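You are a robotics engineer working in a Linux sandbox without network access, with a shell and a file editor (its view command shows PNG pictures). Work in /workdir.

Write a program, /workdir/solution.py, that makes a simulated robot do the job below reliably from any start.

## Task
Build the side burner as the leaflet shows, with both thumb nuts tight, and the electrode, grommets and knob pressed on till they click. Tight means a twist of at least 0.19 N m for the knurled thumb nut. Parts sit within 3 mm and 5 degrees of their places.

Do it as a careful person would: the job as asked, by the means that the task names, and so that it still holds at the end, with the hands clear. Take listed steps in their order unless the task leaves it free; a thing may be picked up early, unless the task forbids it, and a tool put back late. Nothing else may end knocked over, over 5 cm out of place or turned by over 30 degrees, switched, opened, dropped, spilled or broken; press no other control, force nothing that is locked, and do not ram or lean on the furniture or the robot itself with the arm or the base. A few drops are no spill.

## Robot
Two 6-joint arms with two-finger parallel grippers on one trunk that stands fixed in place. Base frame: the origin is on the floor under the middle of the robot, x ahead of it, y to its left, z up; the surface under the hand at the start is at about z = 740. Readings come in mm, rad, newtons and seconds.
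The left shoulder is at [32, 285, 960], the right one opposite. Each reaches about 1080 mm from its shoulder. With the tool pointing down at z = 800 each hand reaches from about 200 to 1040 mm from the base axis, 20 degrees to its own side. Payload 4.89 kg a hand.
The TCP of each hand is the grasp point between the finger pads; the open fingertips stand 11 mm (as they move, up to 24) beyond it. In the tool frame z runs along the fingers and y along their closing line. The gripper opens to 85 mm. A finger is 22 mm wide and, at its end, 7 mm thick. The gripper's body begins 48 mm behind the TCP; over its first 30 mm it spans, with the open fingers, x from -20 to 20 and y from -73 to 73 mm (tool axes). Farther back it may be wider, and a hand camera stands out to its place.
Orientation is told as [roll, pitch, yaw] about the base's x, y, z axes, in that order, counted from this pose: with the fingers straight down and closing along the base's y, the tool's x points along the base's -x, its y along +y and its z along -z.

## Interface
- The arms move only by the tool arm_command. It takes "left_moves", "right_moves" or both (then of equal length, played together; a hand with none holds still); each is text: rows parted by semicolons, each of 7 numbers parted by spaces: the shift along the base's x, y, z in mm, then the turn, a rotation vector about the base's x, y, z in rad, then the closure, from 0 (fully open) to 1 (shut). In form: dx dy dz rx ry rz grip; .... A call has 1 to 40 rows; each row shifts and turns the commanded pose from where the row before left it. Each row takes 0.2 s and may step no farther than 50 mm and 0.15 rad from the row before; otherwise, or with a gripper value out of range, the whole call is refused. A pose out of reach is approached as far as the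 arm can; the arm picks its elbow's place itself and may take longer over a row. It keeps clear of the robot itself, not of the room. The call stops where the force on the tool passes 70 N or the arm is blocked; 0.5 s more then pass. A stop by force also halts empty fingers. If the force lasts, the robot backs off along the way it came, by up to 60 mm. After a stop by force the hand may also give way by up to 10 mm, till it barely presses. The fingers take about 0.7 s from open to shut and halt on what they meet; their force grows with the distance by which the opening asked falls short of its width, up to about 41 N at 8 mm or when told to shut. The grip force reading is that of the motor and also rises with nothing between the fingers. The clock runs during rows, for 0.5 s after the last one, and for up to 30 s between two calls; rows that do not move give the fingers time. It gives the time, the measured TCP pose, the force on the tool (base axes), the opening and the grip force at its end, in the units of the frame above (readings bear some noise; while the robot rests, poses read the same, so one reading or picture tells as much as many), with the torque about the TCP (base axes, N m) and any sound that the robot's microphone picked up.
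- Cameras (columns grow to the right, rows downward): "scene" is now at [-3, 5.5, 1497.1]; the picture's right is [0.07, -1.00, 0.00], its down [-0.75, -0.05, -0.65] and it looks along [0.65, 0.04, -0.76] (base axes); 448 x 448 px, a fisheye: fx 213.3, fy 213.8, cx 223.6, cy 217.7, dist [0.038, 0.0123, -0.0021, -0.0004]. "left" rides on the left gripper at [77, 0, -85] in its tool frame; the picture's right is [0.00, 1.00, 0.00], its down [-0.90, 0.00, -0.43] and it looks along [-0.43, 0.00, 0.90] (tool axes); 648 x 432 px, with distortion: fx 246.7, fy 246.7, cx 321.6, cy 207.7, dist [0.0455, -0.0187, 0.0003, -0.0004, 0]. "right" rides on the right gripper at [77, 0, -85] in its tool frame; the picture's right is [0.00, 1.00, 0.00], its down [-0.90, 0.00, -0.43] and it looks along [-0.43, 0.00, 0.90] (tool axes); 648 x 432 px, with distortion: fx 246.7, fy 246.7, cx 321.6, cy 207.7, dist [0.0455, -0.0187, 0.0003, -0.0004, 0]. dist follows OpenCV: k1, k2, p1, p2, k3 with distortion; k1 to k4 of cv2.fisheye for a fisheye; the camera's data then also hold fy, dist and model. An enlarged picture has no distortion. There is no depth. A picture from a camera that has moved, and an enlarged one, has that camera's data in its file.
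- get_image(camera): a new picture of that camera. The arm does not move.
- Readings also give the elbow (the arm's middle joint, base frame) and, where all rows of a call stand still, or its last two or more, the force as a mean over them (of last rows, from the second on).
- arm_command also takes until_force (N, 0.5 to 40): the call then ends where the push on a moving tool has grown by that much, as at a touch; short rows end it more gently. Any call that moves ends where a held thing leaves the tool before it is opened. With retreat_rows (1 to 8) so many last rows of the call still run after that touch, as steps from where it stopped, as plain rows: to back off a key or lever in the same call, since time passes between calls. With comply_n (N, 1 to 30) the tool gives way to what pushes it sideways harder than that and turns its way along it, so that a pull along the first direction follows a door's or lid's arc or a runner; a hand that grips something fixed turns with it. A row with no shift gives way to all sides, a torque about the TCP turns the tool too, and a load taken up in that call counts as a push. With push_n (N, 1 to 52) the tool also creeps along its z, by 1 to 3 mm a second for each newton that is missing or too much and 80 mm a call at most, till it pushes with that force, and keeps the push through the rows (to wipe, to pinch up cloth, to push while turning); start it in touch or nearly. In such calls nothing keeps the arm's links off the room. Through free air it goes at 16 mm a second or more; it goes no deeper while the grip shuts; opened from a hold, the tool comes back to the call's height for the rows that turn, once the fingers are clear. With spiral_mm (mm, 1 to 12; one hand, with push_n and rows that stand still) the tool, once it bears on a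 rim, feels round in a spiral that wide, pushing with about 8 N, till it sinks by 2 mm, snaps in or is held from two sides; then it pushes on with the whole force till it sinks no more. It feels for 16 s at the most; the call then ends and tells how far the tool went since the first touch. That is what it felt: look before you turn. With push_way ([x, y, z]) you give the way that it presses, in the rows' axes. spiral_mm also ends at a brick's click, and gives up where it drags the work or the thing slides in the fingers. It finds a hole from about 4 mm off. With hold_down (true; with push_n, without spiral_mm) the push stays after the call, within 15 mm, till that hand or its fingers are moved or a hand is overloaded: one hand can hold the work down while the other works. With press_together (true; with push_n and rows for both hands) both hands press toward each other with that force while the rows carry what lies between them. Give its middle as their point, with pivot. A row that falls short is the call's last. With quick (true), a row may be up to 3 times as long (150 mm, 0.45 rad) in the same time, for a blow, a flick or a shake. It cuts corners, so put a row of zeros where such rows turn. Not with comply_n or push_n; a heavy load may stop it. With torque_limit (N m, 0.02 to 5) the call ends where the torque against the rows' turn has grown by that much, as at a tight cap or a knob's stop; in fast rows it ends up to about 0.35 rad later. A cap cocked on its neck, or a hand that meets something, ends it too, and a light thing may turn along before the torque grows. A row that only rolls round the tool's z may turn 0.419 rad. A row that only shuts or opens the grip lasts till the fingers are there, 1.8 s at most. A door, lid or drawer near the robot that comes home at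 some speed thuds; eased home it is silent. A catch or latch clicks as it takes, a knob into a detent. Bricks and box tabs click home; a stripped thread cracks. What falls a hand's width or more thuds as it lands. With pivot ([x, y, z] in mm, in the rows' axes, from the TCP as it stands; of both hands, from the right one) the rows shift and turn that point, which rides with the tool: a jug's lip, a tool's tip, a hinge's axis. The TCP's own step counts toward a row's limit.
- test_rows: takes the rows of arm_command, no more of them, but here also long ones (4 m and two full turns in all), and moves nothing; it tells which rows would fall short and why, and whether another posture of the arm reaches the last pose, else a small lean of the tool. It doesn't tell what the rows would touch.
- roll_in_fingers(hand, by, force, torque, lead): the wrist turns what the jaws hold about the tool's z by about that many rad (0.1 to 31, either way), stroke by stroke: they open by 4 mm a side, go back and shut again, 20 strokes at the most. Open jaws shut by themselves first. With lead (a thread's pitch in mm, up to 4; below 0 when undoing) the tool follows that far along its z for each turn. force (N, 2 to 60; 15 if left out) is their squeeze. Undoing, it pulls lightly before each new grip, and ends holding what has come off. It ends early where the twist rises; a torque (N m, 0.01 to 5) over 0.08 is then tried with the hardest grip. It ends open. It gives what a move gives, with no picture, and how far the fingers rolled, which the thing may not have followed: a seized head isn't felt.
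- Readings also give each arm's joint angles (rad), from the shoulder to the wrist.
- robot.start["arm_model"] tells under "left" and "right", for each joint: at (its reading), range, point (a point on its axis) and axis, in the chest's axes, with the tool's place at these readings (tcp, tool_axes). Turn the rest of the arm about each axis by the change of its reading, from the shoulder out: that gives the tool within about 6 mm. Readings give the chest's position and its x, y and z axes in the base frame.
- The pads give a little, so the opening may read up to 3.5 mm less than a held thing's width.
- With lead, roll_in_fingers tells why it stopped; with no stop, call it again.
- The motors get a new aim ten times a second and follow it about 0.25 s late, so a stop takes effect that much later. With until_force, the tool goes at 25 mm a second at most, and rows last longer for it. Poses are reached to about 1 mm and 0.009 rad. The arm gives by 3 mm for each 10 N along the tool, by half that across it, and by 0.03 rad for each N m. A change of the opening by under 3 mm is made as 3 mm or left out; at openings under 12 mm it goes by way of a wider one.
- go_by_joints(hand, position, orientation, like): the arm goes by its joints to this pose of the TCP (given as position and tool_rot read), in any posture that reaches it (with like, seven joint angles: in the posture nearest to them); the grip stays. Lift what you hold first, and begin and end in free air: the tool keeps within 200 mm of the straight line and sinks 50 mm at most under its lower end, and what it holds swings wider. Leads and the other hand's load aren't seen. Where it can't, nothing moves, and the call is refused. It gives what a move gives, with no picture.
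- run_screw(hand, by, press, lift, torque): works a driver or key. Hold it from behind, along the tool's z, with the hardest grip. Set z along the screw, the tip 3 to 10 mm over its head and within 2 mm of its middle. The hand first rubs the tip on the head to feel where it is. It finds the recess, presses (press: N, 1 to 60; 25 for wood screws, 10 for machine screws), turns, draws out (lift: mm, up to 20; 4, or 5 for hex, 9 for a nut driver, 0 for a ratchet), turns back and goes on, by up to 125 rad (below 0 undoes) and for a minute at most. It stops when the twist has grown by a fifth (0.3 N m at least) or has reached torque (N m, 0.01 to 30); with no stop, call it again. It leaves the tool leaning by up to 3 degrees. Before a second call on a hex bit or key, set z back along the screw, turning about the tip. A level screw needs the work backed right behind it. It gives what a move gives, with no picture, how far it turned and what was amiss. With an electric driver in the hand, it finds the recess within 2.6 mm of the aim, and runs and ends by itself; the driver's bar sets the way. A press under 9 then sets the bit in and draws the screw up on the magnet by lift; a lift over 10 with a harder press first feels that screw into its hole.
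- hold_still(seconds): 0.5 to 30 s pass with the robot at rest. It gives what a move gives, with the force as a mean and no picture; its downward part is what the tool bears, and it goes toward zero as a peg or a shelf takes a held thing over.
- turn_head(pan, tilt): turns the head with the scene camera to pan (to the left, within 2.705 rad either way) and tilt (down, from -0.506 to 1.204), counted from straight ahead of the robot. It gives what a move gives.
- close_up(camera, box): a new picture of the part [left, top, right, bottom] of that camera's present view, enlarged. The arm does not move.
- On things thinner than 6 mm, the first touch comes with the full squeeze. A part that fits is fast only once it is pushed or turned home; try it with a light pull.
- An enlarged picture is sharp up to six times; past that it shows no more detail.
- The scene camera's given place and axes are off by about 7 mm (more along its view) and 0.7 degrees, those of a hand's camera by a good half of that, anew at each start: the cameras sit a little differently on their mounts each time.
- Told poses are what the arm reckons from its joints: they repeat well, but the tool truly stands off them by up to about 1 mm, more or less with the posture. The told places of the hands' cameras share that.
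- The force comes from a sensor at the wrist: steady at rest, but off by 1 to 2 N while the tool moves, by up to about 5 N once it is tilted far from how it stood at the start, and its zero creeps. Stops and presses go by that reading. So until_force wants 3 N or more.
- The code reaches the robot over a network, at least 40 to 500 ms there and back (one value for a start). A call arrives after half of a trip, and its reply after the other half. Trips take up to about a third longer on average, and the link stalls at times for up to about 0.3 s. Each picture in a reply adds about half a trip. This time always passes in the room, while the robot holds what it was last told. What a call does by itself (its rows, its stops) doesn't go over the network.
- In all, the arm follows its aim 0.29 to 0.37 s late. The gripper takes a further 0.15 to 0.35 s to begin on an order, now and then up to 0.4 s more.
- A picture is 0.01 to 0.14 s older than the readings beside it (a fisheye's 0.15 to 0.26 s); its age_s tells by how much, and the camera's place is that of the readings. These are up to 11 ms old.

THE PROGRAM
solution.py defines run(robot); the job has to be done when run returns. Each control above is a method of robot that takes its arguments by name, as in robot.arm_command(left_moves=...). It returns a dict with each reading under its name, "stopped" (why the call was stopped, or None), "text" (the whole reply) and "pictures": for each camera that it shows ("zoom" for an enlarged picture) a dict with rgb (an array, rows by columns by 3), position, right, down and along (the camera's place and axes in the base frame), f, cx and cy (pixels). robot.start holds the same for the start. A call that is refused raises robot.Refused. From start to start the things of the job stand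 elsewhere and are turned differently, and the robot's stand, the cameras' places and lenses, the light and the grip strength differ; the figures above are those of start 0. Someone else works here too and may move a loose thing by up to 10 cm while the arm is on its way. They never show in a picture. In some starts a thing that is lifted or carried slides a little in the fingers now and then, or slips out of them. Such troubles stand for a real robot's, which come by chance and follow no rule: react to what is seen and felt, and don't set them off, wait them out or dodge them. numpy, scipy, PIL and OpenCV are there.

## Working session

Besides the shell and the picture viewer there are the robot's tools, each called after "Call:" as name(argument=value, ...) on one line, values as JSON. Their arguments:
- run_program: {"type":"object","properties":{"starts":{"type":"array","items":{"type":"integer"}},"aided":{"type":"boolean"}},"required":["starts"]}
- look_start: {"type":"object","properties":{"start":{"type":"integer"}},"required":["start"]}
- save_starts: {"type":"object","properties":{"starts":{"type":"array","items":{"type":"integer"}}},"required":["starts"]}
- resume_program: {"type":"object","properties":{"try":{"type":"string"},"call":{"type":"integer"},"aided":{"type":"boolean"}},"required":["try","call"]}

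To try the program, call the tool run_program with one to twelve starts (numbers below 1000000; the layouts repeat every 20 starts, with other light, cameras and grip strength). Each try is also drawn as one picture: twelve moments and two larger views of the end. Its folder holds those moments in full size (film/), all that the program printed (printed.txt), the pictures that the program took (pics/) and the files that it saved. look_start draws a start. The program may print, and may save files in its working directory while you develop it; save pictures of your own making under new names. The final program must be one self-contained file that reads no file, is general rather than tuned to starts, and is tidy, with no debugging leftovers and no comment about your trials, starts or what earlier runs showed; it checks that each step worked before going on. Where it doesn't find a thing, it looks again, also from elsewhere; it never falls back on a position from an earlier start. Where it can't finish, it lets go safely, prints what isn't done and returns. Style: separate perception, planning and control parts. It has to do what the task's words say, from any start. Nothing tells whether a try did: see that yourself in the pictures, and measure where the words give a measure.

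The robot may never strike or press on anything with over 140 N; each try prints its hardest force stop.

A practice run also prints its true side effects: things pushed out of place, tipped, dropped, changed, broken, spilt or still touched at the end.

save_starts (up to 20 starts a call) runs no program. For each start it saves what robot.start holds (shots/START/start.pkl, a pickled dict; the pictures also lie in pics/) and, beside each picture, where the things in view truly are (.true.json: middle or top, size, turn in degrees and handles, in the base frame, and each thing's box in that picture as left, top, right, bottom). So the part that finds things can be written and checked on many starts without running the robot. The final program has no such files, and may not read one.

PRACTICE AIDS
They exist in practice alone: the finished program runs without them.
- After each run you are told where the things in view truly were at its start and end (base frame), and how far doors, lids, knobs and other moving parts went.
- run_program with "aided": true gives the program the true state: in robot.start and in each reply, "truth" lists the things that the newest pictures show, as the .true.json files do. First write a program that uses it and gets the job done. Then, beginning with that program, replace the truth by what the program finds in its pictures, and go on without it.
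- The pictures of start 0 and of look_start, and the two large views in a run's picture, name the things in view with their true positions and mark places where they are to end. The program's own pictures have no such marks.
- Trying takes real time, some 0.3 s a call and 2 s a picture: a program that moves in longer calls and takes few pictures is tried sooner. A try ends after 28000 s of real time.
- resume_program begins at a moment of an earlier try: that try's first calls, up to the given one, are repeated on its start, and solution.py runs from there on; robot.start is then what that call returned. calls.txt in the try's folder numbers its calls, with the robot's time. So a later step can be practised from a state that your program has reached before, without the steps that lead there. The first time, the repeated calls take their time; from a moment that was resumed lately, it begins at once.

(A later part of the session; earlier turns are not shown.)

Call:
run_program(starts=[103,104,105,108,109,111,116,117,118,119], aided=true)

```text
start 103: the program ran to its end; ended at 1122 s after 445 calls; force stops 0; side effects: none; picture: runs/021_start103/film.png
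truly, at the start (base frame, mm): side burner pan middle [656.0, 95.0, 773.0], turned -104.0 degrees; burner base middle [616.0, 382.0, 751.0], turned -81.0 degrees; brass flame ring middle [507.0, 394.0, 749.0], turned 49.0 degrees; burner cap middle [529.0, 533.0, 747.0], turned 77.0 degrees; pan support middle [815.0, 457.0, 767.0], turned -67.0 degrees; wind guard middle [791.0, -147.0, 767.0], turned -87.0 degrees; wind guard middle [910.0, -337.0, 767.0], turned -33.0 degrees; red grommet middle [542.0, -384.0, 749.0], turned 38.0 degrees; red grommet middle [589.0, -400.0, 749.0], turned -138.0 degrees; red grommet middle [758.0, -298.0, 749.0], turned -170.0 degrees; red grommet middle [714.0, -399.0, 749.0], turned 112.0 degrees; white electrode middle [749.0, -248.0, 746.0], turned 117.0 degrees; small black knob middle [564.0, -265.0, 753.0], turned -46.0 degrees; knurled thumb nut middle [924.0, -159.0, 747.0], turned -3.0 degrees; knurled thumb nut middle [798.0, -319.0, 747.0], turned 171.0 degrees; small parts board middle [659.0, -211.0, 753.0], turned -90.0 degrees
truly, at the end (base frame, mm): side burner pan middle [656.0, 95.0, 773.0], turned -104.0 degrees; burner base middle [673.0, 82.0, 801.0], turned -104.0 degrees; burner cap middle [671.0, 83.0, 825.0], turned -55.0 degrees; pan support middle [673.0, 82.0, 822.0], turned 166.0 degrees; wind guard middle [704.0, 9.0, 817.0], turned 165.0 degrees; wind guard middle [735.0, 131.0, 817.0], turned -104.0 degrees; red grommet middle [588.0, 30.0, 793.0], turned 81.0 degrees; red grommet middle [758.0, 133.0, 793.0], turned -153.0 degrees; red grommet middle [622.0, 166.0, 793.0], turned -140.0 degrees; small black knob middle [542.0, 36.0, 806.0], turned -104.0 degrees; knurled thumb nut middle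 [688.0, 142.0, 801.0], turned -14.0 degrees; knurled thumb nut middle [658.0, 21.0, 801.0], turned 163.0 degrees; gas valve middle [666.0, -714.0, 793.0], turned -94.0 degrees; gas valve middle [666.0, -778.0, 793.0], turned -90.0 degrees
Trying anew, as the fingers didn't get the pan support.
Trying anew, as the pan support isn't where it was seen.
Trying anew, as the left hand was stopped (stopped in row 5 (left hand): the held thing left the tool; the commanded pose is now the measured one).
Trying anew, as the right hand was stopped (stopped in row 9 (right hand): the held thing left the tool; the commanded pose is now the measured one).
The burner is built.

start 104: the program ran to its end; ended at 1156 s after 466 calls; force stops 0; side effects: none; picture: runs/021_start104/film.png
truly, at the start (base frame, mm): side burner pan middle [728.0, 28.0, 773.0], turned -91.0 degrees; burner base middle [494.0, 339.0, 751.0], turned 59.0 degrees; brass flame ring middle [692.0, 513.0, 749.0], turned -89.0 degrees; burner cap middle [879.0, 441.0, 747.0], turned 115.0 degrees; pan support middle [685.0, 289.0, 767.0], turned -93.0 degrees; wind guard middle [789.0, -198.0, 767.0], turned -172.0 degrees; wind guard middle [820.0, -354.0, 767.0], turned -179.0 degrees; red grommet middle [518.0, -267.0, 749.0], turned 146.0 degrees; red grommet middle [500.0, 45.0, 749.0], turned -113.0 degrees; red grommet middle [992.0, -270.0, 749.0], turned 150.0 degrees; red grommet middle [936.0, -283.0, 749.0], turned -87.0 degrees; white electrode middle [729.0, -312.0, 746.0], turned -114.0 degrees; small black knob middle [620.0, -373.0, 767.0], turned 149.0 degrees; knurled thumb nut middle [900.0, -222.0, 747.0], turned 108.0 degrees; knurled thumb nut middle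 [537.0, -10.0, 747.0], turned -145.0 degrees; small parts board middle [637.0, -257.0, 753.0], turned -92.0 degrees
truly, at the end (base frame, mm): side burner pan middle [728.0, 28.0, 773.0], turned -91.0 degrees; burner base middle [748.0, 18.0, 801.0], turned 89.0 degrees; brass flame ring middle [692.0, 513.0, 749.0], turned -89.0 degrees; burner cap middle [879.0, 441.0, 747.0], turned 115.0 degrees; pan support middle [685.0, 289.0, 767.0], turned -93.0 degrees; wind guard middle [789.0, -198.0, 767.0], turned -172.0 degrees; wind guard middle [820.0, -354.0, 767.0], turned -179.0 degrees; red grommet middle [518.0, -267.0, 749.0], turned 146.0 degrees; small black knob middle [620.0, -373.0, 767.0], turned 149.0 degrees; knurled thumb nut middle [747.0, -44.0, 801.0], turned 117.0 degrees; knurled thumb nut middle [750.0, 80.0, 801.0], turned 151.0 degrees; gas valve middle [666.0, -764.0, 793.0], turned -94.0 degrees
Trying anew, as the fingers didn't get the thumb nut.
Trying anew, as the thumb nut isn't where it was seen.
Trying anew, as the thumb nut doesn't sit as it should.
Trying anew, as the thumb nut isn't where it was seen.
Trying anew, as the thumb nut doesn't go in.
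Trying anew, as the thumb nut doesn't go in.
Trying anew, as the thumb nut doesn't go in.
Trying anew, as the thumb nut doesn't go in.
Trying anew, as the thumb nut doesn't go in.
Trying anew, as the thumb nut doesn't go in.
Trying anew, as the thumb nut doesn't go in.
Trying anew, as the thumb nut doesn't go in.
Not done: thumb nut, electrode, grommet, grommet, grommet, grommet, flame ring, burner cap, pan support, wind guard, wind guard, knob

start 105: the program ran to its end; ended at 1116 s after 442 calls; force stops 0; side effects: none; picture: runs/021_start105/film.png
truly, at the start (base frame, mm): side burner pan middle [787.0, 50.0, 773.0], turned -86.0 degrees; burner base middle [589.0, 530.0, 751.0], turned 126.0 degrees; brass flame ring middle [541.0, 134.0, 749.0], turned 22.0 degrees; burner cap middle [572.0, 381.0, 747.0], turned 136.0 degrees; pan support middle [782.0, 329.0, 767.0], turned -90.0 degrees; wind guard middle [850.0, -195.0, 767.0], turned -90.0 degrees; wind guard middle [856.0, -321.0, 767.0], turned -98.0 degrees; red grommet middle [632.0, -429.0, 749.0], turned 12.0 degrees; red grommet middle [782.0, -245.0, 749.0], turned -92.0 degrees; red grommet middle [512.0, -9.0, 749.0], turned 16.0 degrees; red grommet middle [987.0, -344.0, 749.0], turned 117.0 degrees; white electrode middle [777.0, -431.0, 746.0], turned 73.0 degrees; small black knob middle [960.0, -266.0, 753.0], turned 95.0 degrees; knurled thumb nut middle [960.0, -202.0, 747.0], turned 168.0 degrees; knurled thumb nut middle [634.0, -255.0, 747.0], turned -28.0 degrees; small parts board middle [709.0, -261.0, 753.0], turned -90.0 degrees
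truly, at the end (base frame, mm): side burner pan middle [787.0, 50.0, 773.0], turned -86.0 degrees; burner base middle [807.0, 42.0, 801.0], turned 94.0 degrees; brass flame ring middle [541.0, 134.0, 749.0], turned 22.0 degrees; burner cap middle [572.0, 381.0, 747.0], turned 136.0 degrees; pan support middle [782.0, 329.0, 767.0], turned -90.0 degrees; wind guard middle [850.0, -195.0, 767.0], turned -90.0 degrees; wind guard middle [856.0, -321.0, 767.0], turned -98.0 degrees; red grommet middle [512.0, -9.0, 749.0], turned 16.0 degrees; white electrode middle [777.0, -431.0, 746.0], turned 73.0 degrees; small black knob middle [960.0, -266.0, 753.0], turned 95.0 degrees; knurled thumb nut middle [803.0, 104.0, 801.0], turned 159.0 degrees; knurled thumb nut middle [812.0, -20.0, 801.0], turned -83.0 degrees; gas valve middle [716.0, -764.0, 793.0], turned -94.0 degrees
Trying anew, as the thumb nut doesn't sit as it should.
Trying anew, as the thumb nut isn't where it was seen.
Trying anew, as the thumb nut doesn't go in.
Trying anew, as the thumb nut doesn't go in.
Trying anew, as the thumb nut doesn't go in.
Trying anew, as the thumb nut doesn't go in.
Trying anew, as the thumb nut doesn't go in.
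Trying anew, as the thumb nut doesn't go in.
Trying anew, as the thumb nut doesn't go in.
Trying anew, as the fingers didn't get the thumb nut.
Not done: thumb nut, electrode, grommet, grommet, grommet, grommet, flame ring, burner cap, pan support, wind guard, wind guard, knob

start 108: the program ran to its end; ended at 1874 s after 650 calls; force stops 0; side effects: none; picture: runs/021_start108/film.png
truly, at the start (base frame, mm): side burner pan middle [696.0, 98.0, 773.0], turned -90.0 degrees; burner base middle [476.0, 146.0, 751.0], turned -114.0 degrees; brass flame ring middle [517.0, 534.0, 749.0], turned -109.0 degrees; burner cap middle [588.0, 387.0, 747.0], turned -14.0 degrees; pan support middle [739.0, 380.0, 767.0], turned -104.0 degrees; wind guard middle [762.0, -142.0, 767.0], turned -93.0 degrees; wind guard middle [944.0, -335.0, 767.0], turned -3.0 degrees; red grommet middle [700.0, -323.0, 749.0], turned 75.0 degrees; red grommet middle [535.0, -40.0, 749.0], turned -26.0 degrees; red grommet middle [847.0, -325.0, 749.0], turned -149.0 degrees; red grommet middle [523.0, -305.0, 749.0], turned -63.0 degrees; white electrode middle [797.0, -219.0, 746.0], turned 180.0 degrees; small black knob middle [515.0, -214.0, 753.0], turned 157.0 degrees; knurled thumb nut middle [560.0, -358.0, 747.0], turned 2.0 degrees; knurled thumb nut middle [737.0, -256.0, 747.0], turned 130.0 degrees; small parts board middle [609.0, -211.0, 753.0], turned -90.0 degrees
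truly, at the end (base frame, mm): side burner pan middle [696.0, 97.0, 773.0], turned -90.0 degrees; burner base middle [716.0, 87.0, 801.0], turned -90.0 degrees; brass flame ring middle [517.0, 534.0, 749.0], turned -109.0 degrees; burner cap middle [588.0, 387.0, 747.0], turned -14.0 degrees; pan support middle [739.0, 380.0, 767.0], turned -104.0 degrees; wind guard middle [762.0, -142.0, 767.0], turned -93.0 degrees; wind guard middle [944.0, -335.0, 767.0], turned -3.0 degrees; red grommet middle [619.0, -54.0, 749.0], turned 13.0 degrees; red grommet middle [646.0, 158.0, 793.0], turned -55.0 degrees; red grommet middle [786.0, 18.0, 793.0], turned -122.0 degrees; red grommet middle [646.0, 18.0, 793.0], turned -46.0 degrees; white electrode middle [672.0, 88.0, 801.0], turned 166.0 degrees; small black knob middle [515.0, -214.0, 753.0], turned 157.0 degrees; knurled thumb nut middle [716.0, 26.0, 801.0], turned -163.0 degrees; gas valve middle [616.0, -714.0, 793.0], turned -94.0 degrees; gas valve middle [616.0, -778.0, 793.0], turned -90.0 degrees
Trying anew, as the right hand was stopped (stopped in row 1 (right hand): the held thing left the tool; the commanded pose is now the measured one).
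Trying anew, as the right hand was stopped (stopped in row 13 (right hand): the held thing left the tool; the commanded pose is now the measured one).
Trying anew, as no grommet is to be seen within reach.
Trying anew, as no grommet is to be seen within reach.
Trying anew, as no grommet is to be seen within reach.
Trying anew, as no grommet is to be seen within reach.
Trying anew, as no grommet is to be seen within reach.
Trying anew, as no grommet is to be seen within reach.
Trying anew, as no grommet is to be seen within reach.
Trying anew, as no grommet is to be seen within reach.
Trying anew, as no grommet is to be seen within reach.
Trying anew, as no grommet is to be seen within reach.
Trying anew, as no grommet is to be seen within reach.
Trying anew, as no grommet is to be seen within reach.
Not done: grommet, flame ring, burner cap, pan support, wind guard, wind guard, knob

start 109: the program ran to its end; ended at 1233 s after 430 calls; force stops 0; side effects: none; picture: runs/021_start109/film.png
truly, at the start (base frame, mm): side burner pan middle [570.0, -13.0, 773.0], turned -2.0 degrees; burner base middle [676.0, 228.0, 751.0], turned 0.0 degrees; brass flame ring middle [522.0, 297.0, 749.0], turned -128.0 degrees; burner cap middle [445.0, 190.0, 747.0], turned -122.0 degrees; pan support middle [738.0, 381.0, 767.0], turned -77.0 degrees; wind guard middle [749.0, -293.0, 767.0], turned -85.0 degrees; wind guard middle [749.0, -449.0, 767.0], turned -11.0 degrees; red grommet middle [501.0, -396.0, 749.0], turned 43.0 degrees; red grommet middle [405.0, -203.0, 749.0], turned 13.0 degrees; red grommet middle [838.0, -362.0, 749.0], turned 65.0 degrees; red grommet middle [509.0, -300.0, 749.0], turned 17.0 degrees; white electrode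 middle [726.0, -197.0, 746.0], turned -169.0 degrees; small black knob middle [587.0, -193.0, 753.0], turned -179.0 degrees; knurled thumb nut middle [653.0, -214.0, 752.0], turned 13.0 degrees; knurled thumb nut middle [603.0, -517.0, 747.0], turned 38.0 degrees; small parts board middle [609.0, -361.0, 753.0], turned -90.0 degrees
truly, at the end (base frame, mm): side burner pan middle [570.0, -13.0, 773.0], turned -2.0 degrees; burner base middle [580.0, 7.0, 801.0], turned -2.0 degrees; brass flame ring middle [522.0, 297.0, 749.0], turned -128.0 degrees; burner cap middle [445.0, 190.0, 747.0], turned -122.0 degrees; pan support middle [738.0, 381.0, 767.0], turned -77.0 degrees; wind guard middle [749.0, -293.0, 767.0], turned -85.0 degrees; wind guard middle [749.0, -449.0, 767.0], turned -11.0 degrees; red grommet middle [501.0, -396.0, 749.0], turned 43.0 degrees; red grommet middle [405.0, -203.0, 749.0], turned 13.0 degrees; red grommet middle [509.0, -300.0, 749.0], turned 17.0 degrees; white electrode middle [726.0, -197.0, 746.0], turned -169.0 degrees; small black knob middle [587.0, -193.0, 753.0], turned -179.0 degrees; knurled thumb nut middle [642.0, 5.0, 801.0], turned 102.0 degrees; small parts board middle [609.0, -361.0, 753.0], turned -90.0 degrees; red tape gun middle [573.0, 790.0, 769.0], turned 10.0 degrees
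Trying anew, as the thumb nut doesn't sit as it should.
Trying anew, as the thumb nut isn't where it was seen.
Trying anew, as the thumb nut doesn't go in.
Trying anew, as the thumb nut doesn't go in.
Trying anew, as the thumb nut doesn't go in.
Trying anew, as the thumb nut doesn't go in.
Trying anew, as the thumb nut doesn't go in.
Trying anew, as the thumb nut doesn't go in.
Trying anew, as the thumb nut doesn't go in.
Trying anew, as the thumb nut doesn't go in.
Not done: thumb nut, electrode, grommet, grommet, grommet, grommet, flame ring, burner cap, pan support, wind guard, wind guard, knob

start 111: the program ran to its end; ended at 1425 s after 728 calls; force stops 0; side effects: none; picture: runs/021_start111/film.png
truly, at the start (base frame, mm): side burner pan middle [690.0, 38.0, 773.0], turned -91.0 degrees; burner base middle [572.0, 271.0, 751.0], turned -48.0 degrees; brass flame ring middle [566.0, 404.0, 749.0], turned -71.0 degrees; burner cap middle [716.0, 522.0, 747.0], turned 141.0 degrees; pan support middle [747.0, 361.0, 767.0], turned 178.0 degrees; wind guard middle [467.0, 130.0, 767.0], turned 179.0 degrees; wind guard middle [920.0, -314.0, 767.0], turned 1.0 degrees; red grommet middle [478.0, -312.0, 749.0], turned 125.0 degrees; red grommet middle [805.0, -296.0, 749.0], turned 93.0 degrees; red grommet middle [847.0, -223.0, 749.0], turned 139.0 degrees; red grommet middle [482.0, -379.0, 749.0], turned 94.0 degrees; white electrode middle [682.0, -452.0, 746.0], turned 154.0 degrees; small black knob middle [539.0, -274.0, 761.0], turned -178.0 degrees; knurled thumb nut middle [773.0, -338.0, 747.0], turned -27.0 degrees; knurled thumb nut middle [538.0, -139.0, 747.0], turned 28.0 degrees; small parts board middle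 [609.0, -261.0, 753.0], turned -90.0 degrees
truly, at the end (base frame, mm): side burner pan middle [690.0, 38.0, 773.0], turned -91.0 degrees; burner base middle [710.0, 28.0, 801.0], turned -91.0 degrees; brass flame ring middle [566.0, 404.0, 749.0], turned -71.0 degrees; burner cap middle [716.0, 522.0, 747.0], turned 141.0 degrees; pan support middle [747.0, 361.0, 767.0], turned 178.0 degrees; wind guard middle [467.0, 130.0, 767.0], turned 179.0 degrees; wind guard middle [920.0, -314.0, 767.0], turned 1.0 degrees; red grommet middle [478.0, -312.0, 749.0], turned 125.0 degrees; red grommet middle [805.0, -296.0, 749.0], turned 93.0 degrees; red grommet middle [847.0, -223.0, 749.0], turned 139.0 degrees; red grommet middle [482.0, -379.0, 749.0], turned 94.0 degrees; white electrode middle [682.0, -452.0, 746.0], turned 154.0 degrees; small black knob middle [539.0, -274.0, 761.0], turned -178.0 degrees; knurled thumb nut middle [709.0, -34.0, 801.0], turned -4.0 degrees; gas valve middle [616.0, -764.0, 793.0], turned -94.0 degrees; gas valve middle [616.0, -828.0, 793.0], turned -90.0 degrees
Trying anew, as the thumb nut doesn't sit as it should.
Trying anew, as the thumb nut isn't where it was seen.
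Trying anew, as the thumb nut doesn't go in.
Trying anew, as the thumb nut doesn't go in.
Trying anew, as the thumb nut doesn't go in.
Trying anew, as the thumb nut doesn't go in.
Trying anew, as the thumb nut doesn't go in.
Trying anew, as the thumb nut doesn't go in.
Trying anew, as the thumb nut doesn't go in.
Trying anew, as the thumb nut doesn't go in.
Trying anew, as the thumb nut doesn't go in.
Trying anew, as the thumb nut doesn't go in.
Trying anew, as the thumb nut doesn't sit as it should.
Trying anew, as the thumb nut isn't where it was seen.
Trying anew, as the thumb nut isn't where it was seen.
Trying anew, as no thumb nut is to be seen within reach.
Trying anew, as no thumb nut is to be seen within reach.
Trying anew, as the thumb nut isn't where it was seen.
Trying anew, as no thumb nut is to be seen within reach.
Trying anew, as no thumb nut is to be seen within reach.
Trying anew, as no thumb nut is to be seen within reach.
Trying anew, as no thumb nut is to be seen within reach.
Trying anew, as no thumb nut is to be seen within reach.
Trying anew, as no thumb nut is to be seen within reach.
Not done: thumb nut, thumb nut, electrode, grommet, grommet, grommet, grommet, flame ring, burner cap, pan support, wind guard, wind guard, knob

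start 116: the program ran to its end; ended at 1032 s after 466 calls; force stops 0; side effects: none; picture: runs/021_start116/film.png
truly, at the start (base frame, mm): side burner pan middle [653.0, 100.0, 773.0], turned 174.0 degrees; burner base middle [554.0, 355.0, 751.0], turned -111.0 degrees; brass flame ring middle [412.0, 332.0, 749.0], turned -150.0 degrees; burner cap middle [647.0, 558.0, 747.0], turned 93.0 degrees; pan support middle [755.0, 388.0, 767.0], turned -97.0 degrees; wind guard middle [892.0, -200.0, 767.0], turned 85.0 degrees; wind guard middle [829.0, -342.0, 767.0], turned 5.0 degrees; red grommet middle [788.0, -84.0, 749.0], turned 65.0 degrees; red grommet middle [716.0, -390.0, 749.0], turned -41.0 degrees; red grommet middle [454.0, -200.0, 749.0], turned -46.0 degrees; red grommet middle [495.0, -249.0, 749.0], turned -97.0 degrees; white electrode middle [459.0, 4.0, 746.0], turned 11.0 degrees; small black knob middle [562.0, -394.0, 753.0], turned -150.0 degrees; knurled thumb nut middle [520.0, -159.0, 747.0], turned -81.0 degrees; knurled thumb nut middle [687.0, -252.0, 747.0], turned -92.0 degrees; small parts board middle [609.0, -211.0, 753.0], turned -90.0 degrees
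truly, at the end (base frame, mm): side burner pan middle [652.0, 101.0, 773.0], turned 174.0 degrees; burner base middle [640.0, 83.0, 801.0], turned 174.0 degrees; brass flame ring middle [412.0, 332.0, 749.0], turned -150.0 degrees; burner cap middle [647.0, 558.0, 747.0], turned 93.0 degrees; pan support middle [755.0, 388.0, 767.0], turned -97.0 degrees; wind guard middle [892.0, -200.0, 767.0], turned 85.0 degrees; wind guard middle [829.0, -342.0, 767.0], turned 5.0 degrees; red grommet middle [788.0, -84.0, 749.0], turned 65.0 degrees; red grommet middle [454.0, -200.0, 749.0], turned -46.0 degrees; red grommet middle [495.0, -249.0, 749.0], turned -97.0 degrees; white electrode middle [459.0, 4.0, 746.0], turned 11.0 degrees; small black knob middle [562.0, -394.0, 753.0], turned -150.0 degrees; knurled thumb nut middle [702.0, 76.0, 801.0], turned -102.0 degrees; knurled thumb nut middle [579.0, 88.0, 801.0], turned 132.0 degrees; gas valve middle [616.0, -714.0, 793.0], turned -94.0 degrees; gas valve middle [616.0, -778.0, 793.0], turned -90.0 degrees
Trying anew, as the thumb nut doesn't sit as it should.
Trying anew, as the thumb nut isn't where it was seen.
Trying anew, as the thumb nut doesn't go in.
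Trying anew, as the thumb nut doesn't go in.
Trying anew, as the thumb nut doesn't go in.
Trying anew, as the thumb nut doesn't go in.
Trying anew, as the thumb nut doesn't go in.
Trying anew, as the thumb nut doesn't go in.
Trying anew, as the thumb nut doesn't go in.
Trying anew, as the thumb nut doesn't go in.
Trying anew, as the thumb nut doesn't go in.
Trying anew, as the thumb nut doesn't go in.
Not done: thumb nut, electrode, grommet, grommet, grommet, grommet, flame ring, burner cap, pan support, wind guard, wind guard, knob

start 117: the program ran to its end; ended at 1014 s after 363 calls; force stops 0; side effects: none; picture: runs/021_start117/film.png
truly, at the start (base frame, mm): side burner pan middle [653.0, -96.0, 773.0], turned -92.0 degrees; burner base middle [415.0, 91.0, 751.0], turned 150.0 degrees; brass flame ring middle [435.0, 331.0, 749.0], turned 131.0 degrees; burner cap middle [740.0, 306.0, 747.0], turned 143.0 degrees; pan support middle [714.0, 141.0, 767.0], turned -90.0 degrees; wind guard middle [710.0, -309.0, 767.0], turned 1.0 degrees; wind guard middle [776.0, -487.0, 767.0], turned 138.0 degrees; red grommet middle [410.0, -350.0, 749.0], turned -152.0 degrees; red grommet middle [464.0, -261.0, 749.0], turned -92.0 degrees; red grommet middle [486.0, -178.0, 749.0], turned -24.0 degrees; red grommet middle [462.0, -336.0, 749.0], turned 37.0 degrees; white electrode middle [387.0, -462.0, 746.0], turned 96.0 degrees; small black knob middle [555.0, -451.0, 767.0], turned -76.0 degrees; knurled thumb nut middle [620.0, -273.0, 752.0], turned -7.0 degrees; knurled thumb nut middle [500.0, -425.0, 747.0], turned 59.0 degrees; small parts board middle [569.0, -410.0, 753.0], turned -94.0 degrees
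truly, at the end (base frame, mm): side burner pan middle [653.0, -96.0, 773.0], turned -91.0 degrees; burner base middle [672.0, -107.0, 801.0], turned 88.0 degrees; brass flame ring middle [673.0, -106.0, 815.0], turned 99.0 degrees; burner cap middle [673.0, -107.0, 825.0], turned 112.0 degrees; pan support middle [673.0, -106.0, 821.0], turned -91.0 degrees; wind guard middle [719.0, -171.0, 817.0], turned 178.0 degrees; wind guard middle [722.0, -45.0, 817.0], turned -91.0 degrees; red grommet middle [745.0, -38.0, 793.0], turned -159.0 degrees; red grommet middle [601.0, -174.0, 793.0], turned -84.0 degrees; red grommet middle [605.0, -35.0, 793.0], turned 5.0 degrees; red grommet middle [741.0, -178.0, 793.0], turned 35.0 degrees; white electrode middle [629.0, -105.0, 801.0], turned -170.0 degrees; small black knob middle [554.0, -178.0, 806.0], turned -91.0 degrees; knurled thumb nut middle [674.0, -44.0, 801.0], turned 77.0 degrees; knurled thumb nut middle [671.0, -168.0, 801.0], turned 62.0 degrees; small parts board middle [569.0, -410.0, 753.0], turned -94.0 degrees
The burner is built.

start 118: the program ran to its end; ended at 1180 s after 465 calls; force stops 0; side effects: none; picture: runs/021_start118/film.png
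truly, at the start (base frame, mm): side burner pan middle [677.0, -46.0, 773.0], turned -179.0 degrees; burner base middle [537.0, 249.0, 751.0], turned 174.0 degrees; brass flame ring middle [479.0, 132.0, 749.0], turned -21.0 degrees; burner cap middle [554.0, 351.0, 747.0], turned 145.0 degrees; pan support middle [763.0, 231.0, 767.0], turned 88.0 degrees; wind guard middle [750.0, -295.0, 767.0], turned -90.0 degrees; wind guard middle [750.0, -435.0, 767.0], turned -90.0 degrees; red grommet middle [462.0, -214.0, 749.0], turned 170.0 degrees; red grommet middle [518.0, -542.0, 749.0], turned 104.0 degrees; red grommet middle [523.0, -418.0, 749.0], turned -94.0 degrees; red grommet middle [873.0, -340.0, 749.0], turned 105.0 degrees; white electrode middle [811.0, -217.0, 746.0], turned 161.0 degrees; small black knob middle [600.0, -312.0, 767.0], turned -4.0 degrees; knurled thumb nut middle [565.0, -549.0, 747.0], turned 77.0 degrees; knurled thumb nut middle [831.0, -480.0, 747.0], turned -140.0 degrees; small parts board middle [605.0, -352.0, 753.0], turned -98.0 degrees
truly, at the end (base frame, mm): side burner pan middle [677.0, -46.0, 773.0], turned -179.0 degrees; burner base middle [667.0, -66.0, 801.0], turned -178.0 degrees; brass flame ring middle [479.0, 132.0, 749.0], turned -21.0 degrees; burner cap middle [554.0, 351.0, 747.0], turned 145.0 degrees; pan support middle [763.0, 231.0, 767.0], turned 88.0 degrees; wind guard middle [750.0, -295.0, 767.0], turned -90.0 degrees; wind guard middle [750.0, -435.0, 767.0], turned -90.0 degrees; red grommet middle [462.0, -214.0, 749.0], turned 170.0 degrees; red grommet middle [497.0, -591.0, 749.0], turned 112.0 degrees; red grommet middle [523.0, -418.0, 749.0], turned -94.0 degrees; small black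 knob middle [600.0, -312.0, 767.0], turned -4.0 degrees; knurled thumb nut middle [606.0, -68.0, 801.0], turned 97.0 degrees; knurled thumb nut middle [729.0, -65.0, 801.0], turned -134.0 degrees; small parts board middle [605.0, -352.0, 753.0], turned -98.0 degrees; red tape gun middle [573.0, 790.0, 769.0], turned 10.0 degrees
Trying anew, as the thumb nut doesn't sit as it should.
Trying anew, as the thumb nut isn't where it was seen.
Trying anew, as the thumb nut doesn't go in.
Trying anew, as the thumb nut doesn't go in.
Trying anew, as the thumb nut doesn't go in.
Trying anew, as the thumb nut doesn't go in.
Trying anew, as the thumb nut doesn't go in.
Trying anew, as the thumb nut doesn't go in.
Trying anew, as the thumb nut doesn't go in.
Trying anew, as the thumb nut doesn't go in.
Trying anew, as the thumb nut doesn't go in.
Trying anew, as the thumb nut doesn't go in.
Not done: thumb nut, electrode, grommet, grommet, grommet, grommet, flame ring, burner cap, pan support, wind guard, wind guard, knob

start 119: the program ran to its end; ended at 1077 s after 457 calls; force stops 0; side effects: none; picture: runs/021_start119/film.png
truly, at the start (base frame, mm): side burner pan middle [785.0, 47.0, 773.0], turned -87.0 degrees; burner base middle [577.0, 179.0, 751.0], turned -104.0 degrees; brass flame ring middle [699.0, 503.0, 749.0], turned -98.0 degrees; burner cap middle [883.0, 488.0, 747.0], turned -6.0 degrees; pan support middle [819.0, 299.0, 767.0], turned 85.0 degrees; wind guard middle [909.0, -197.0, 767.0], turned -175.0 degrees; wind guard middle [853.0, -459.0, 767.0], turned -92.0 degrees; red grommet middle [594.0, -192.0, 749.0], turned 115.0 degrees; red grommet middle [546.0, -132.0, 749.0], turned -52.0 degrees; red grommet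 middle [782.0, -212.0, 749.0], turned 83.0 degrees; red grommet middle [849.0, -295.0, 749.0], turned 10.0 degrees; white electrode middle [801.0, -361.0, 746.0], turned 58.0 degrees; small black knob middle [680.0, -408.0, 753.0], turned 80.0 degrees; knurled thumb nut middle [601.0, -13.0, 747.0], turned -79.0 degrees; knurled thumb nut middle [599.0, -77.0, 747.0], turned -94.0 degrees; small parts board middle [709.0, -261.0, 753.0], turned -90.0 degrees
truly, at the end (base frame, mm): side burner pan middle [785.0, 47.0, 773.0], turned -87.0 degrees; burner base middle [805.0, 39.0, 801.0], turned -87.0 degrees; brass flame ring middle [699.0, 503.0, 749.0], turned -98.0 degrees; burner cap middle [883.0, 488.0, 747.0], turned -6.0 degrees; pan support middle [819.0, 299.0, 767.0], turned 85.0 degrees; wind guard middle [909.0, -197.0, 767.0], turned -175.0 degrees; wind guard middle [853.0, -459.0, 767.0], turned -92.0 degrees; red grommet middle [594.0, -192.0, 749.0], turned 115.0 degrees; red grommet middle [546.0, -132.0, 749.0], turned -52.0 degrees; white electrode middle [801.0, -361.0, 746.0], turned 58.0 degrees; small black knob middle [680.0, -408.0, 753.0], turned 80.0 degrees; knurled thumb nut middle [802.0, 101.0, 801.0], turned -137.0 degrees; knurled thumb nut middle [809.0, -23.0, 801.0], turned -96.0 degrees; gas valve middle [716.0, -764.0, 793.0], turned -94.0 degrees
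Trying anew, as the fingers didn't get the thumb nut.
Trying anew, as the thumb nut isn't where it was seen.
Trying anew, as the left hand was stopped (stopped in row 3 (left hand): the held thing left the tool; the commanded pose is now the measured one).
Trying anew, as the thumb nut doesn't sit as it should.
Trying anew, as the thumb nut isn't where it was seen.
Trying anew, as no thumb nut is to be seen within reach.
Trying anew, as no thumb nut is to be seen within reach.
Trying anew, as no thumb nut is to be seen within reach.
Trying anew, as no thumb nut is to be seen within reach.
Trying anew, as no thumb nut is to be seen within reach.
Trying anew, as no thumb nut is to be seen within reach.
Trying anew, as no thumb nut is to be seen within reach.
Trying anew, as no thumb nut is to be seen within reach.
Trying anew, as no thumb nut is to be seen within reach.
Trying anew, as no thumb nut is to be seen within reach.
Not done: thumb nut, electrode, grommet, grommet, grommet, grommet, flame ring, burner cap, pan support, wind guard, wind guard, knob
```

```bash
cd /workdir/dev; sort -n /tmp/mem.txt | tail -1; tail -qn1 ../runs/021_*/dbg.txt; for s in 104 105 109 111 116 118 119 117 103 108; do echo == $s; W=150 ./lg 021_start$s | awk '/transfer thumb nut/{n++} n>=1' | grep -m40 "held \|touched\|spiral \|screwed\|sits\|roll" | awk '/sits/{k++} k<2||/sits/&&k==2' | head -12; done
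```

```text
2467
c445 v171 t1122 end real 1174.453 cpu 94.508 MB 280
c466 v195 t1156 end real 1258.948 cpu 115.839 MB 272
c442 v175 t1116 end real 1236.517 cpu 137.251 MB 358
c650 v277 t1874 end real 1926.737 cpu 530.786 MB 367
c430 v173 t1233 end real 1286.729 cpu 105.436 MB 339
c728 v317 t1425 end real 1435.601 cpu 135.824 MB 266
c466 v191 t1032 end real 1204.537 cpu 99.441 MB 258
c363 v134 t1014 end real 1112.66 cpu 109.519 MB 338
c465 v191 t1180 end real 1246.013 cpu 103.594 MB 256
c457 v207 t1077 end real 1071.102 cpu 116.054 MB 272
== 104
c127 v56 t265     held ([0.2 -0.2 -0.9] [0.0 0.0] 0.69) ([-0.8 -0.2 0.1] [-0.04 -0.0] 0.69)
c127 v56 t265 held l thumb nut [750.5 81.0 832.1] moved [-0.2 -0.0152 0.9] tilt 0. yaw -31. s 1. TRUE [-0.5 -1.0 -1.1] 0 -179. (823. 838.)
c130 v58 t269 touched l d [-0.1 0.01 7.3] r [-0.0 0.00163 -0.0] F [0.0 -0.4 -0.3] w 24.5 g [43.7]
c131 v58 t334    ~ roll by=31.0 fingers rolled: 17.802 | strokes: 7
c132 v58 t396    ~ roll by=31.0 fingers rolled: 15.708 | strokes: 6
c133 v58 t432    ~ roll by=31.0 fingers rolled: 4.468 | strokes: 4 | stopped: TIGHT
c133 v58 t432 screwed l d [-0.2 -0.2 3.4] r [-0.0146 -0.0185 0.6] F [0.0 -0.4 -0.4] w 36.3 g [0.0]
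c136 v59 t435     sits [0.4 -0.0116 0.0] 0.59 -0.311
c176 v77 t512     held ([0.7 -0.3 -0.8] [0.0 0.0] 0.69) ([-0.2 -0.2 0.3] [-0.04 0.0] 0.67)
c176 v77 t512 held r thumb nut [750.1 79.5 833.3] moved [-0.3 -0.7 0.8] tilt 0.3 yaw 28.8 s 1. TRUE [-0.1 -0.5 -0.3] 0 137. (825. 840.)
c179 v79 t516 touched r d [0.3 -0.4 15.3] r [-0.00437 0.00262 0.000994] F [0.8 0.5 0.2] w 24.8 g [43.6]
c182 v80 t519     held ([0.5 0.09 -0.6] [0.0 0.0] 0.72) ([0.7 0.07 -0.9] [-0.01 0.0] 0.73)
== 105
c84 v37 t180     held ([0.7 -0.09 -0.2] [0.0 0.0] 0.74) ([0.2 -0.08 0.3] [-0.03 -0.0] 0.76)
c84 v37 t180 held r thumb nut [518.6 -140.3 772.5] moved [-0.6 -0.4 0.0794] tilt 0.2 yaw 14.6 s 1. TRUE [-0.6 0.3 -0.5] 1 -177. (765. 780.)
c103 v43 t219     held ([0.4 0.1 -1.3] [0.0 0.0] 0.69) ([-0.2 0.1 -0.7] [-0.04 0.0] 0.72)
c103 v43 t219 held l thumb nut [801.8 104.3 832.9] moved [-0.2 0.3 1.3] tilt 0.2 yaw 4.3 s 1. TRUE [1.2 -0.3 -0.9] 0 -173. (824. 839.)
c106 v45 t222 touched l d [-0.2 -0.1 7.3] r [-0.00108 0.00658 0.0] F [0.3 0.1 0.6] w 24.4 g [33.8]
c107 v45 t228 spiral l d [-0.5 -0.00902 7.1] r [-0.00597 -0.00372 0.000989] F [0.7 -0.1 1.1] w 24.4 g [33.6]
c109 v45 t295    ~ roll by=31.0 fingers rolled: 17.802 | strokes: 7
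c110 v45 t359    ~ roll by=31.0 fingers rolled: 15.708 | strokes: 6
c111 v45 t396    ~ roll by=31.0 fingers rolled: 4.416 | strokes: 4 | stopped: TIGHT
c111 v45 t396 screwed l d [-0.4 0.2 2.7] r [-0.00184 -0.00885 0.6] F [1.0 0.0 0.3] w 36.3 g [0.0]
c114 v46 t398     sits [0.1 0.00414 0.0] 0.575 -0.363
c159 v66 t478     held ([0.9 0.1 -1.0] [0.0 0.0] 0.7) ([0.6 0.1 -0.8] [-0.04 -0.0] 0.73)
== 109
c84 v37 t213     held ([-0.04 -0.1 0.4] [0.0 0.0] 0.77) ([-1.1 -0.2 2.0] [0.03 -0.0] 0.75)
c84 v37 t213 held r thumb nut [620.1 220.1 777.4] moved [0.0942 0.0983 -0.4] tilt 89.7 yaw 151.1 s 1. TRUE [-1.1 -0.057 -0.4] 90 30. (762. 792.)
c99 v41 t258     held ([-0.5 0.5 -0.4] [0.0 0.0] 0.77) ([-0.8 0.4 -0.09] [0.03 -0.0] 0.78)
c99 v41 t258 held l thumb nut [618.2 221.2 772.0] moved [-0.6 0.4 -0.3] tilt 0.3 yaw -75.2 s 1. TRUE [1.8 -1.2 -0.042] 0 120. (764. 779.)
c113 v45 t291     held ([0.8 0.4 -0.6] [0.0 0.0] 0.6) ([0.2 0.4 -0.03] [-0.04 0.0] 0.62)
c113 v45 t291 held l thumb nut [517.2 10.2 832.0] moved [-0.2 0.8 0.6] tilt 0.5 yaw -31.1 s 1. TRUE [0.8 -1.2 0.00377] 0 89. (824. 839.)
c116 v47 t296 touched l d [-0.2 0.1 6.7] r [0.000956 -0.00268 -0.00502] F [-0.1 -0.3 0.4] w 23.9 g [31.0]
c117 v47 t362    ~ roll by=31.0 fingers rolled: 17.977 | strokes: 7
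c118 v47 t426    ~ roll by=31.0 fingers rolled: 15.708 | strokes: 6
c119 v47 t463    ~ roll by=31.0 fingers rolled: 4.398 | strokes: 4 | stopped: TIGHT
c119 v47 t463 screwed l d [-0.4 0.8 2.6] r [-0.00442 0.00719 0.5] F [-0.3 -0.3 -0.6] w 36.5 g [0.2]
c122 v48 t466     sits [-0.3 -0.00235 0.0] 0.572 -0.069
== 111
c84 v37 t169     held ([0.01 1.5 0.4] [0.0 0.0] 0.67) ([-0.1 1.5 0.5] [-0.0 0.0] 0.66)
c84 v37 t169 held r thumb nut [709.8 91.0 831.5] moved [-1.3 0.8 -0.4] tilt 0.4 yaw 59. s 1. TRUE [2.2 -1.0 -0.5] 0 87. (824. 839.)
c87 v39 t173 touched r d [-0.3 0.1 6.4] r [0.00482 -0.00249 -0.0] F [0.0 0.2 0.8] w 24.8 g [30.9]
c88 v39 t241    ~ roll by=31.0 fingers rolled: 18.85 | strokes: 7
c89 v39 t304    ~ roll by=31.0 fingers rolled: 15.708 | strokes: 6
c90 v39 t341    ~ roll by=31.0 fingers rolled: 3.944 | strokes: 4 | stopped: TIGHT
c90 v39 t341 screwed r d [2.3 4.0 3.9] r [-0.0169 -0.00915 -1.3] F [0.1 -0.9 -0.7] w 37.6 g [0.0]
c93 v40 t344     sits [1.4 0.1 0.0] 0.531 -0.408
c134 v58 t410     held ([0.1 1.2 0.06] [0.0 0.0] 0.65) ([0.1 1.1 0.04] [-0.01 -0.0] 0.66)
c134 v58 t410 held r thumb nut [708.9 91.6 831.6] moved [-0.9 0.7 -0.0628] tilt 0.3 yaw 44.8 s 1. TRUE [1.1 -1.6 -0.6] 0 18. (824. 839.)
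c137 v60 t412 touched r d [-0.1 -0.4 15.0] r [0.00499 -0.00237 -0.002] F [0.1 -0.9 1.8] w 24.8 g [30.8]
c140 v61 t415     held ([-0.1 0.06 0.01] [0.0 0.0] 0.65) ([-0.2 0.05 0.01] [-0.01 -0.0] 0.65)
== 116
c84 v37 t166     held ([0.7 -0.2 -0.9] [0.0 0.0] 0.68) ([0.4 -0.3 -0.8] [-0.04 -0.0] 0.71)
c84 v37 t166 held r thumb nut [702.2 75.8 832.5] moved [-0.4 -0.6 0.9] tilt 0.2 yaw 9.3 s 1. TRUE [-0.2 0.2 -0.5] 0 -72. (824. 839.)
c87 v39 t170 touched r d [0.3 -0.8 7.3] r [-0.00293 0.00129 -0.002] F [-0.2 -0.2 0.7] w 24.5 g [43.6]
c88 v39 t175 spiral r d [0.4 -0.6 7.0] r [-0.0112 0.00362 -0.014] F [-0.2 0.5 1.0] w 24.5 g [42.8]
c90 v39 t245    ~ roll by=31.0 fingers rolled: 18.5 | strokes: 7
c91 v39 t310    ~ roll by=31.0 fingers rolled: 15.708 | strokes: 6
c92 v39 t346    ~ roll by=31.0 fingers rolled: 3.962 | strokes: 4 | stopped: TIGHT
c92 v39 t346 screwed r d [-0.0273 -1.6 3.8] r [-0.0114 0.00491 0.4] F [-0.2 0.5 0.0] w 36.4 g [0.1]
c95 v40 t348     sits [0.6 -0.4 0.0] 0.506 -0.451
c136 v58 t414     held ([1.0 -0.09 -0.9] [0.0 0.0] 0.68) ([1.0 -0.09 -1.1] [-0.03 -0.0] 0.71)
c136 v58 t414 held r thumb nut [702.7 74.6 832.2] moved [-0.7 -0.7 0.9] tilt 0.2 yaw 39. s 1. TRUE [-0.7 0.4 -1.2] 0 -53. (824. 839.)
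c139 v60 t416 touched r d [-0.5 -0.2 15.9] r [-0.0 0.00431 -0.002] F [-0.3 0.3 1.3] w 24.8 g [42.9]
== 118
c84 v37 t187     held ([0.5 -0.5 -0.7] [0.0 0.0] 0.61) ([-0.1 -0.5 -0.09] [-0.04 0.0] 0.63)
c84 v37 t187 held r thumb nut [731.5 -65.3 832.5] moved [-0.1 -0.7 0.7] tilt 0.4 yaw 31.6 s 1. TRUE [0.5 -0.7 -0.5] 0 -108. (824. 839.)
c87 v39 t192 touched r d [0.0889 -0.9 6.8] r [-0.00262 -0.00279 -0.00101] F [1.1 0.2 0.5] w 24.6 g [32.1]
c88 v39 t257    ~ roll by=31.0 fingers rolled: 18.5 | strokes: 7
c89 v39 t322    ~ roll by=31.0 fingers rolled: 15.882 | strokes: 6
c90 v39 t357    ~ roll by=31.0 fingers rolled: 3.508 | strokes: 4 | stopped: TIGHT
c90 v39 t357 screwed r d [0.7 -1.0 2.7] r [0.00861 0.0085 -0.6] F [0.7 0.7 0.0] w 36.3 g [0.1]
c93 v40 t360     sits [0.5 -0.3 0.0] 0.509 -0.288
c134 v58 t435     held ([0.8 -0.6 -0.7] [0.0 0.0] 0.62) ([0.6 -0.6 -0.5] [-0.04 -0.0] 0.65)
c134 v58 t435 held r thumb nut [728.8 -64.7 832.2] moved [-0.4 -0.9 0.7] tilt 0.3 yaw 46.4 s 1. TRUE [0.2 -0.3 -1.2] 1 123. (823. 839.)
c137 v60 t439 touched r d [0.7 -0.8 15.5] r [-0.00287 0.00438 -0.00199] F [0.9 0.7 1.0] w 25. g [31.6]
c140 v61 t442     held ([0.4 -0.04 -0.3] [0.0 0.0] 0.63) ([-1.2 -0.04 1.5] [-0.05 -0.0] 0.61)
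== 119
c125 v55 t239    ~ arm_ stopped in row 3 (left hand): the held thing left the tool; the commanded pose is now the measured one
c125 v55 t239 TROUBLE the left hand was stopped (stopped in row 3 (left hand): the held thing left the tool; the commanded pose is now the measured on
c168 v73 t317     held ([0.7 -0.02 -0.2] [0.0 0.0] 0.64) ([-0.07 -0.03 0.8] [-0.03 -0.0] 0.62)
c168 v73 t317 held l thumb nut [800.3 100.7 832.0] moved [-0.6 0.5 0.2] tilt 0.3 yaw -26.1 s 1. TRUE [1.7 0.3 -1.0] 1 -108. (824. 839.)
c171 v75 t321 touched l d [-0.4 -0.0412 7.1] r [-0.00388 -0.00424 -0.000998] F [-0.1 -1.2 0.9] w 24.8 g [39.5]
c172 v75 t387    ~ roll by=31.0 fingers rolled: 17.802 | strokes: 7
c173 v75 t452    ~ roll by=31.0 fingers rolled: 15.708 | strokes: 6
c174 v75 t488    ~ roll by=31.0 fingers rolled: 4.381 | strokes: 4 | stopped: TIGHT
c174 v75 t488 screwed l d [-0.4 -0.1 2.0] r [0.00619 -0.00335 0.7] F [0.4 -0.7 0.7] w 36.4 g [0.0]
c177 v76 t491     sits [0.1 -0.3 0.0] 0.495 -0.367
c193 v82 t525     held ([0.2 0.3 -0.3] [0.0 0.0] 0.63) ([-0.2 0.3 0.2] [-0.01 0.0] 0.64)
c193 v82 t525 held r thumb nut [806.8 -22.7 831.8] moved [-0.4 0.0447 0.3] tilt 0.2 yaw 18.7 s 1. TRUE [0.2 0.7 -0.8] 0 -75. (824. 839.)
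== 117
c88 v39 t191     held ([0.04 -0.5 -0.0] [0.0 0.0] 0.75) ([0.1 -0.5 -0.07] [0.01 -0.0] 0.76)
c88 v39 t191 held r thumb nut [520.0 139.9 777.0] moved [0.4 0.2 0.00503] tilt 89.9 yaw -150.2 s 1. TRUE [-0.0462 0.1 0.0273] 90 30. (760. 794.)
c103 v43 t229     held ([-0.2 0.3 -0.8] [0.0 0.0] 0.79) ([0.3 0.3 -1.3] [0.02 0.0] 0.83)
c103 v43 t229 held l thumb nut [522.1 143.1 772.6] moved [-0.0671 0.8 0.2] tilt 0.1 yaw -105. s 1. TRUE [-0.1 -2.1 -0.6] 0 120. (765. 780.)
c117 v47 t256     held ([0.3 0.2 -1.1] [0.0 0.0] 0.68) ([-0.7 0.2 -0.1] [-0.04 0.0] 0.67)
c117 v47 t256 held l thumb nut [674.0 -45.7 831.9] moved [-0.0268 0.4 1.1] tilt 0.3 yaw -16.3 s 1. TRUE [0.0177 -2.3 -0.9] 1 104. (823. 839.)
c120 v49 t260 touched l d [0.0387 0.8 6.9] r [-0.00277 -0.0 0.0] F [0.7 0.5 0.6] w 24.8 g [38.5]
c121 v49 t327    ~ roll by=31.0 fingers rolled: 17.977 | strokes: 7
c122 v49 t393    ~ roll by=31.0 fingers rolled: 15.708 | strokes: 6
c123 v49 t429    ~ roll by=31.0 fingers rolled: 4.398 | strokes: 4 | stopped: TIGHT
c123 v49 t429 screwed l d [0.1 1.0 1.3] r [-0.00505 0.00109 0.3] F [0.6 0.4 -0.3] w 37.1 g [0.1]
c126 v50 t432     sits [0.3 0.3 0.0] 0.596 -0.287
== 103
c84 v37 t171     held ([0.3 0.2 -0.8] [0.0 0.0] 0.69) ([0.2 0.2 -0.7] [-0.02 0.0] 0.71)
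c84 v37 t171 held r thumb nut [686.3 140.2 832.4] moved [-0.3 -0.064 0.8] tilt 0.2 yaw 16. s 1. TRUE [0.7 0.8 -1.4] 0 13. (824. 839.)
c87 v39 t174 touched r d [-0.8 -0.7 7.3] r [-0.00357 -0.0101 0.0] F [0.1 0.3 0.1] w 24.8 g [30.5]
c88 v39 t239    ~ roll by=31.0 fingers rolled: 18.5 | strokes: 7
c89 v39 t301    ~ roll by=31.0 fingers rolled: 15.708 | strokes: 6
c90 v39 t348    ~ roll by=31.0 fingers rolled: 5.061 | strokes: 6 | stopped: TIGHT
c90 v39 t348 screwed r d [0.1 0.0152 1.7] r [-0.00647 0.0 -0.9] F [0.3 -0.4 -0.2] w 37.7 g [0.1]
c93 v40 t350     sits [0.1 0.4 0.0] 0.579 -0.295
c104 v44 t371     held ([0.5 0.2 -0.4] [0.0 0.0] 0.63) ([-0.2 0.2 0.6] [-0.01 -0.0] 0.62)
c104 v44 t371 held r thumb nut [657.0 20.9 831.7] moved [-0.5 -0.1 0.4] tilt 0.3 yaw 15.6 s 1. TRUE [1.0 0.09 -0.7] 0 -173. (823. 839.)
c107 v46 t374 touched r d [0.4 -0.4 6.8] r [-0.0036 -0.00397 0.009] F [0.1 -0.2 0.7] w 24.8 g [30.2]
c108 v46 t438    ~ roll by=31.0 fingers rolled: 18.5 | strokes: 7
== 108
c84 v37 t172     held ([0.6 -0.5 -0.2] [0.0 0.0] 0.72) ([0.5 -0.5 -0.1] [-0.02 0.0] 0.74)
c84 v37 t172 held r thumb nut [715.6 147.5 831.6] moved [-0.0586 -0.7 0.2] tilt 0.2 yaw 30.1 s 1. TRUE [-0.6 -0.5 -0.6] 0 160. (823. 838.)
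c87 v39 t176 touched r d [-0.5 0.0821 6.7] r [0.00134 -0.00322 0.0] F [-0.1 0.3 0.5] w 24.8 g [32.1]
c88 v39 t240    ~ roll by=31.0 fingers rolled: 18.5 | strokes: 7
c89 v39 t303    ~ roll by=31.0 fingers rolled: 15.708 | strokes: 6
c90 v39 t376    ~ roll by=31.0 fingers rolled: 7.837 | strokes: 8 | stopped: TIGHT
c90 v39 t376 screwed r d [-1.1 -0.2 -0.1] r [0.00726 -0.00286 1.2] F [-0.2 0.5 0.4] w 37.6 g [0.0]
c93 v40 t379     sits [-0.6 1.0 0.0] 0.605 0.171
c103 v43 t398    ~ arm_ stopped in row 1 (right hand): the held thing left the tool; the commanded pose is now the measured one
c103 v43 t398 TROUBLE the right hand was stopped (stopped in row 1 (right hand): the held thing left the tool; the commanded pose is now the measured 
c142 v59 t477     held ([0.5 -0.4 -0.6] [0.0 0.0] 0.76) ([0.5 -0.4 -0.7] [0.01 -0.0] 0.76)
c142 v59 t477 held r thumb nut [461.8 140.5 777.2] moved [0.7 -0.3 0.4] tilt 90.1 yaw 29.6 s 1. TRUE [0.2 -2.5 -0.2] 90 30. (762. 793.)
```

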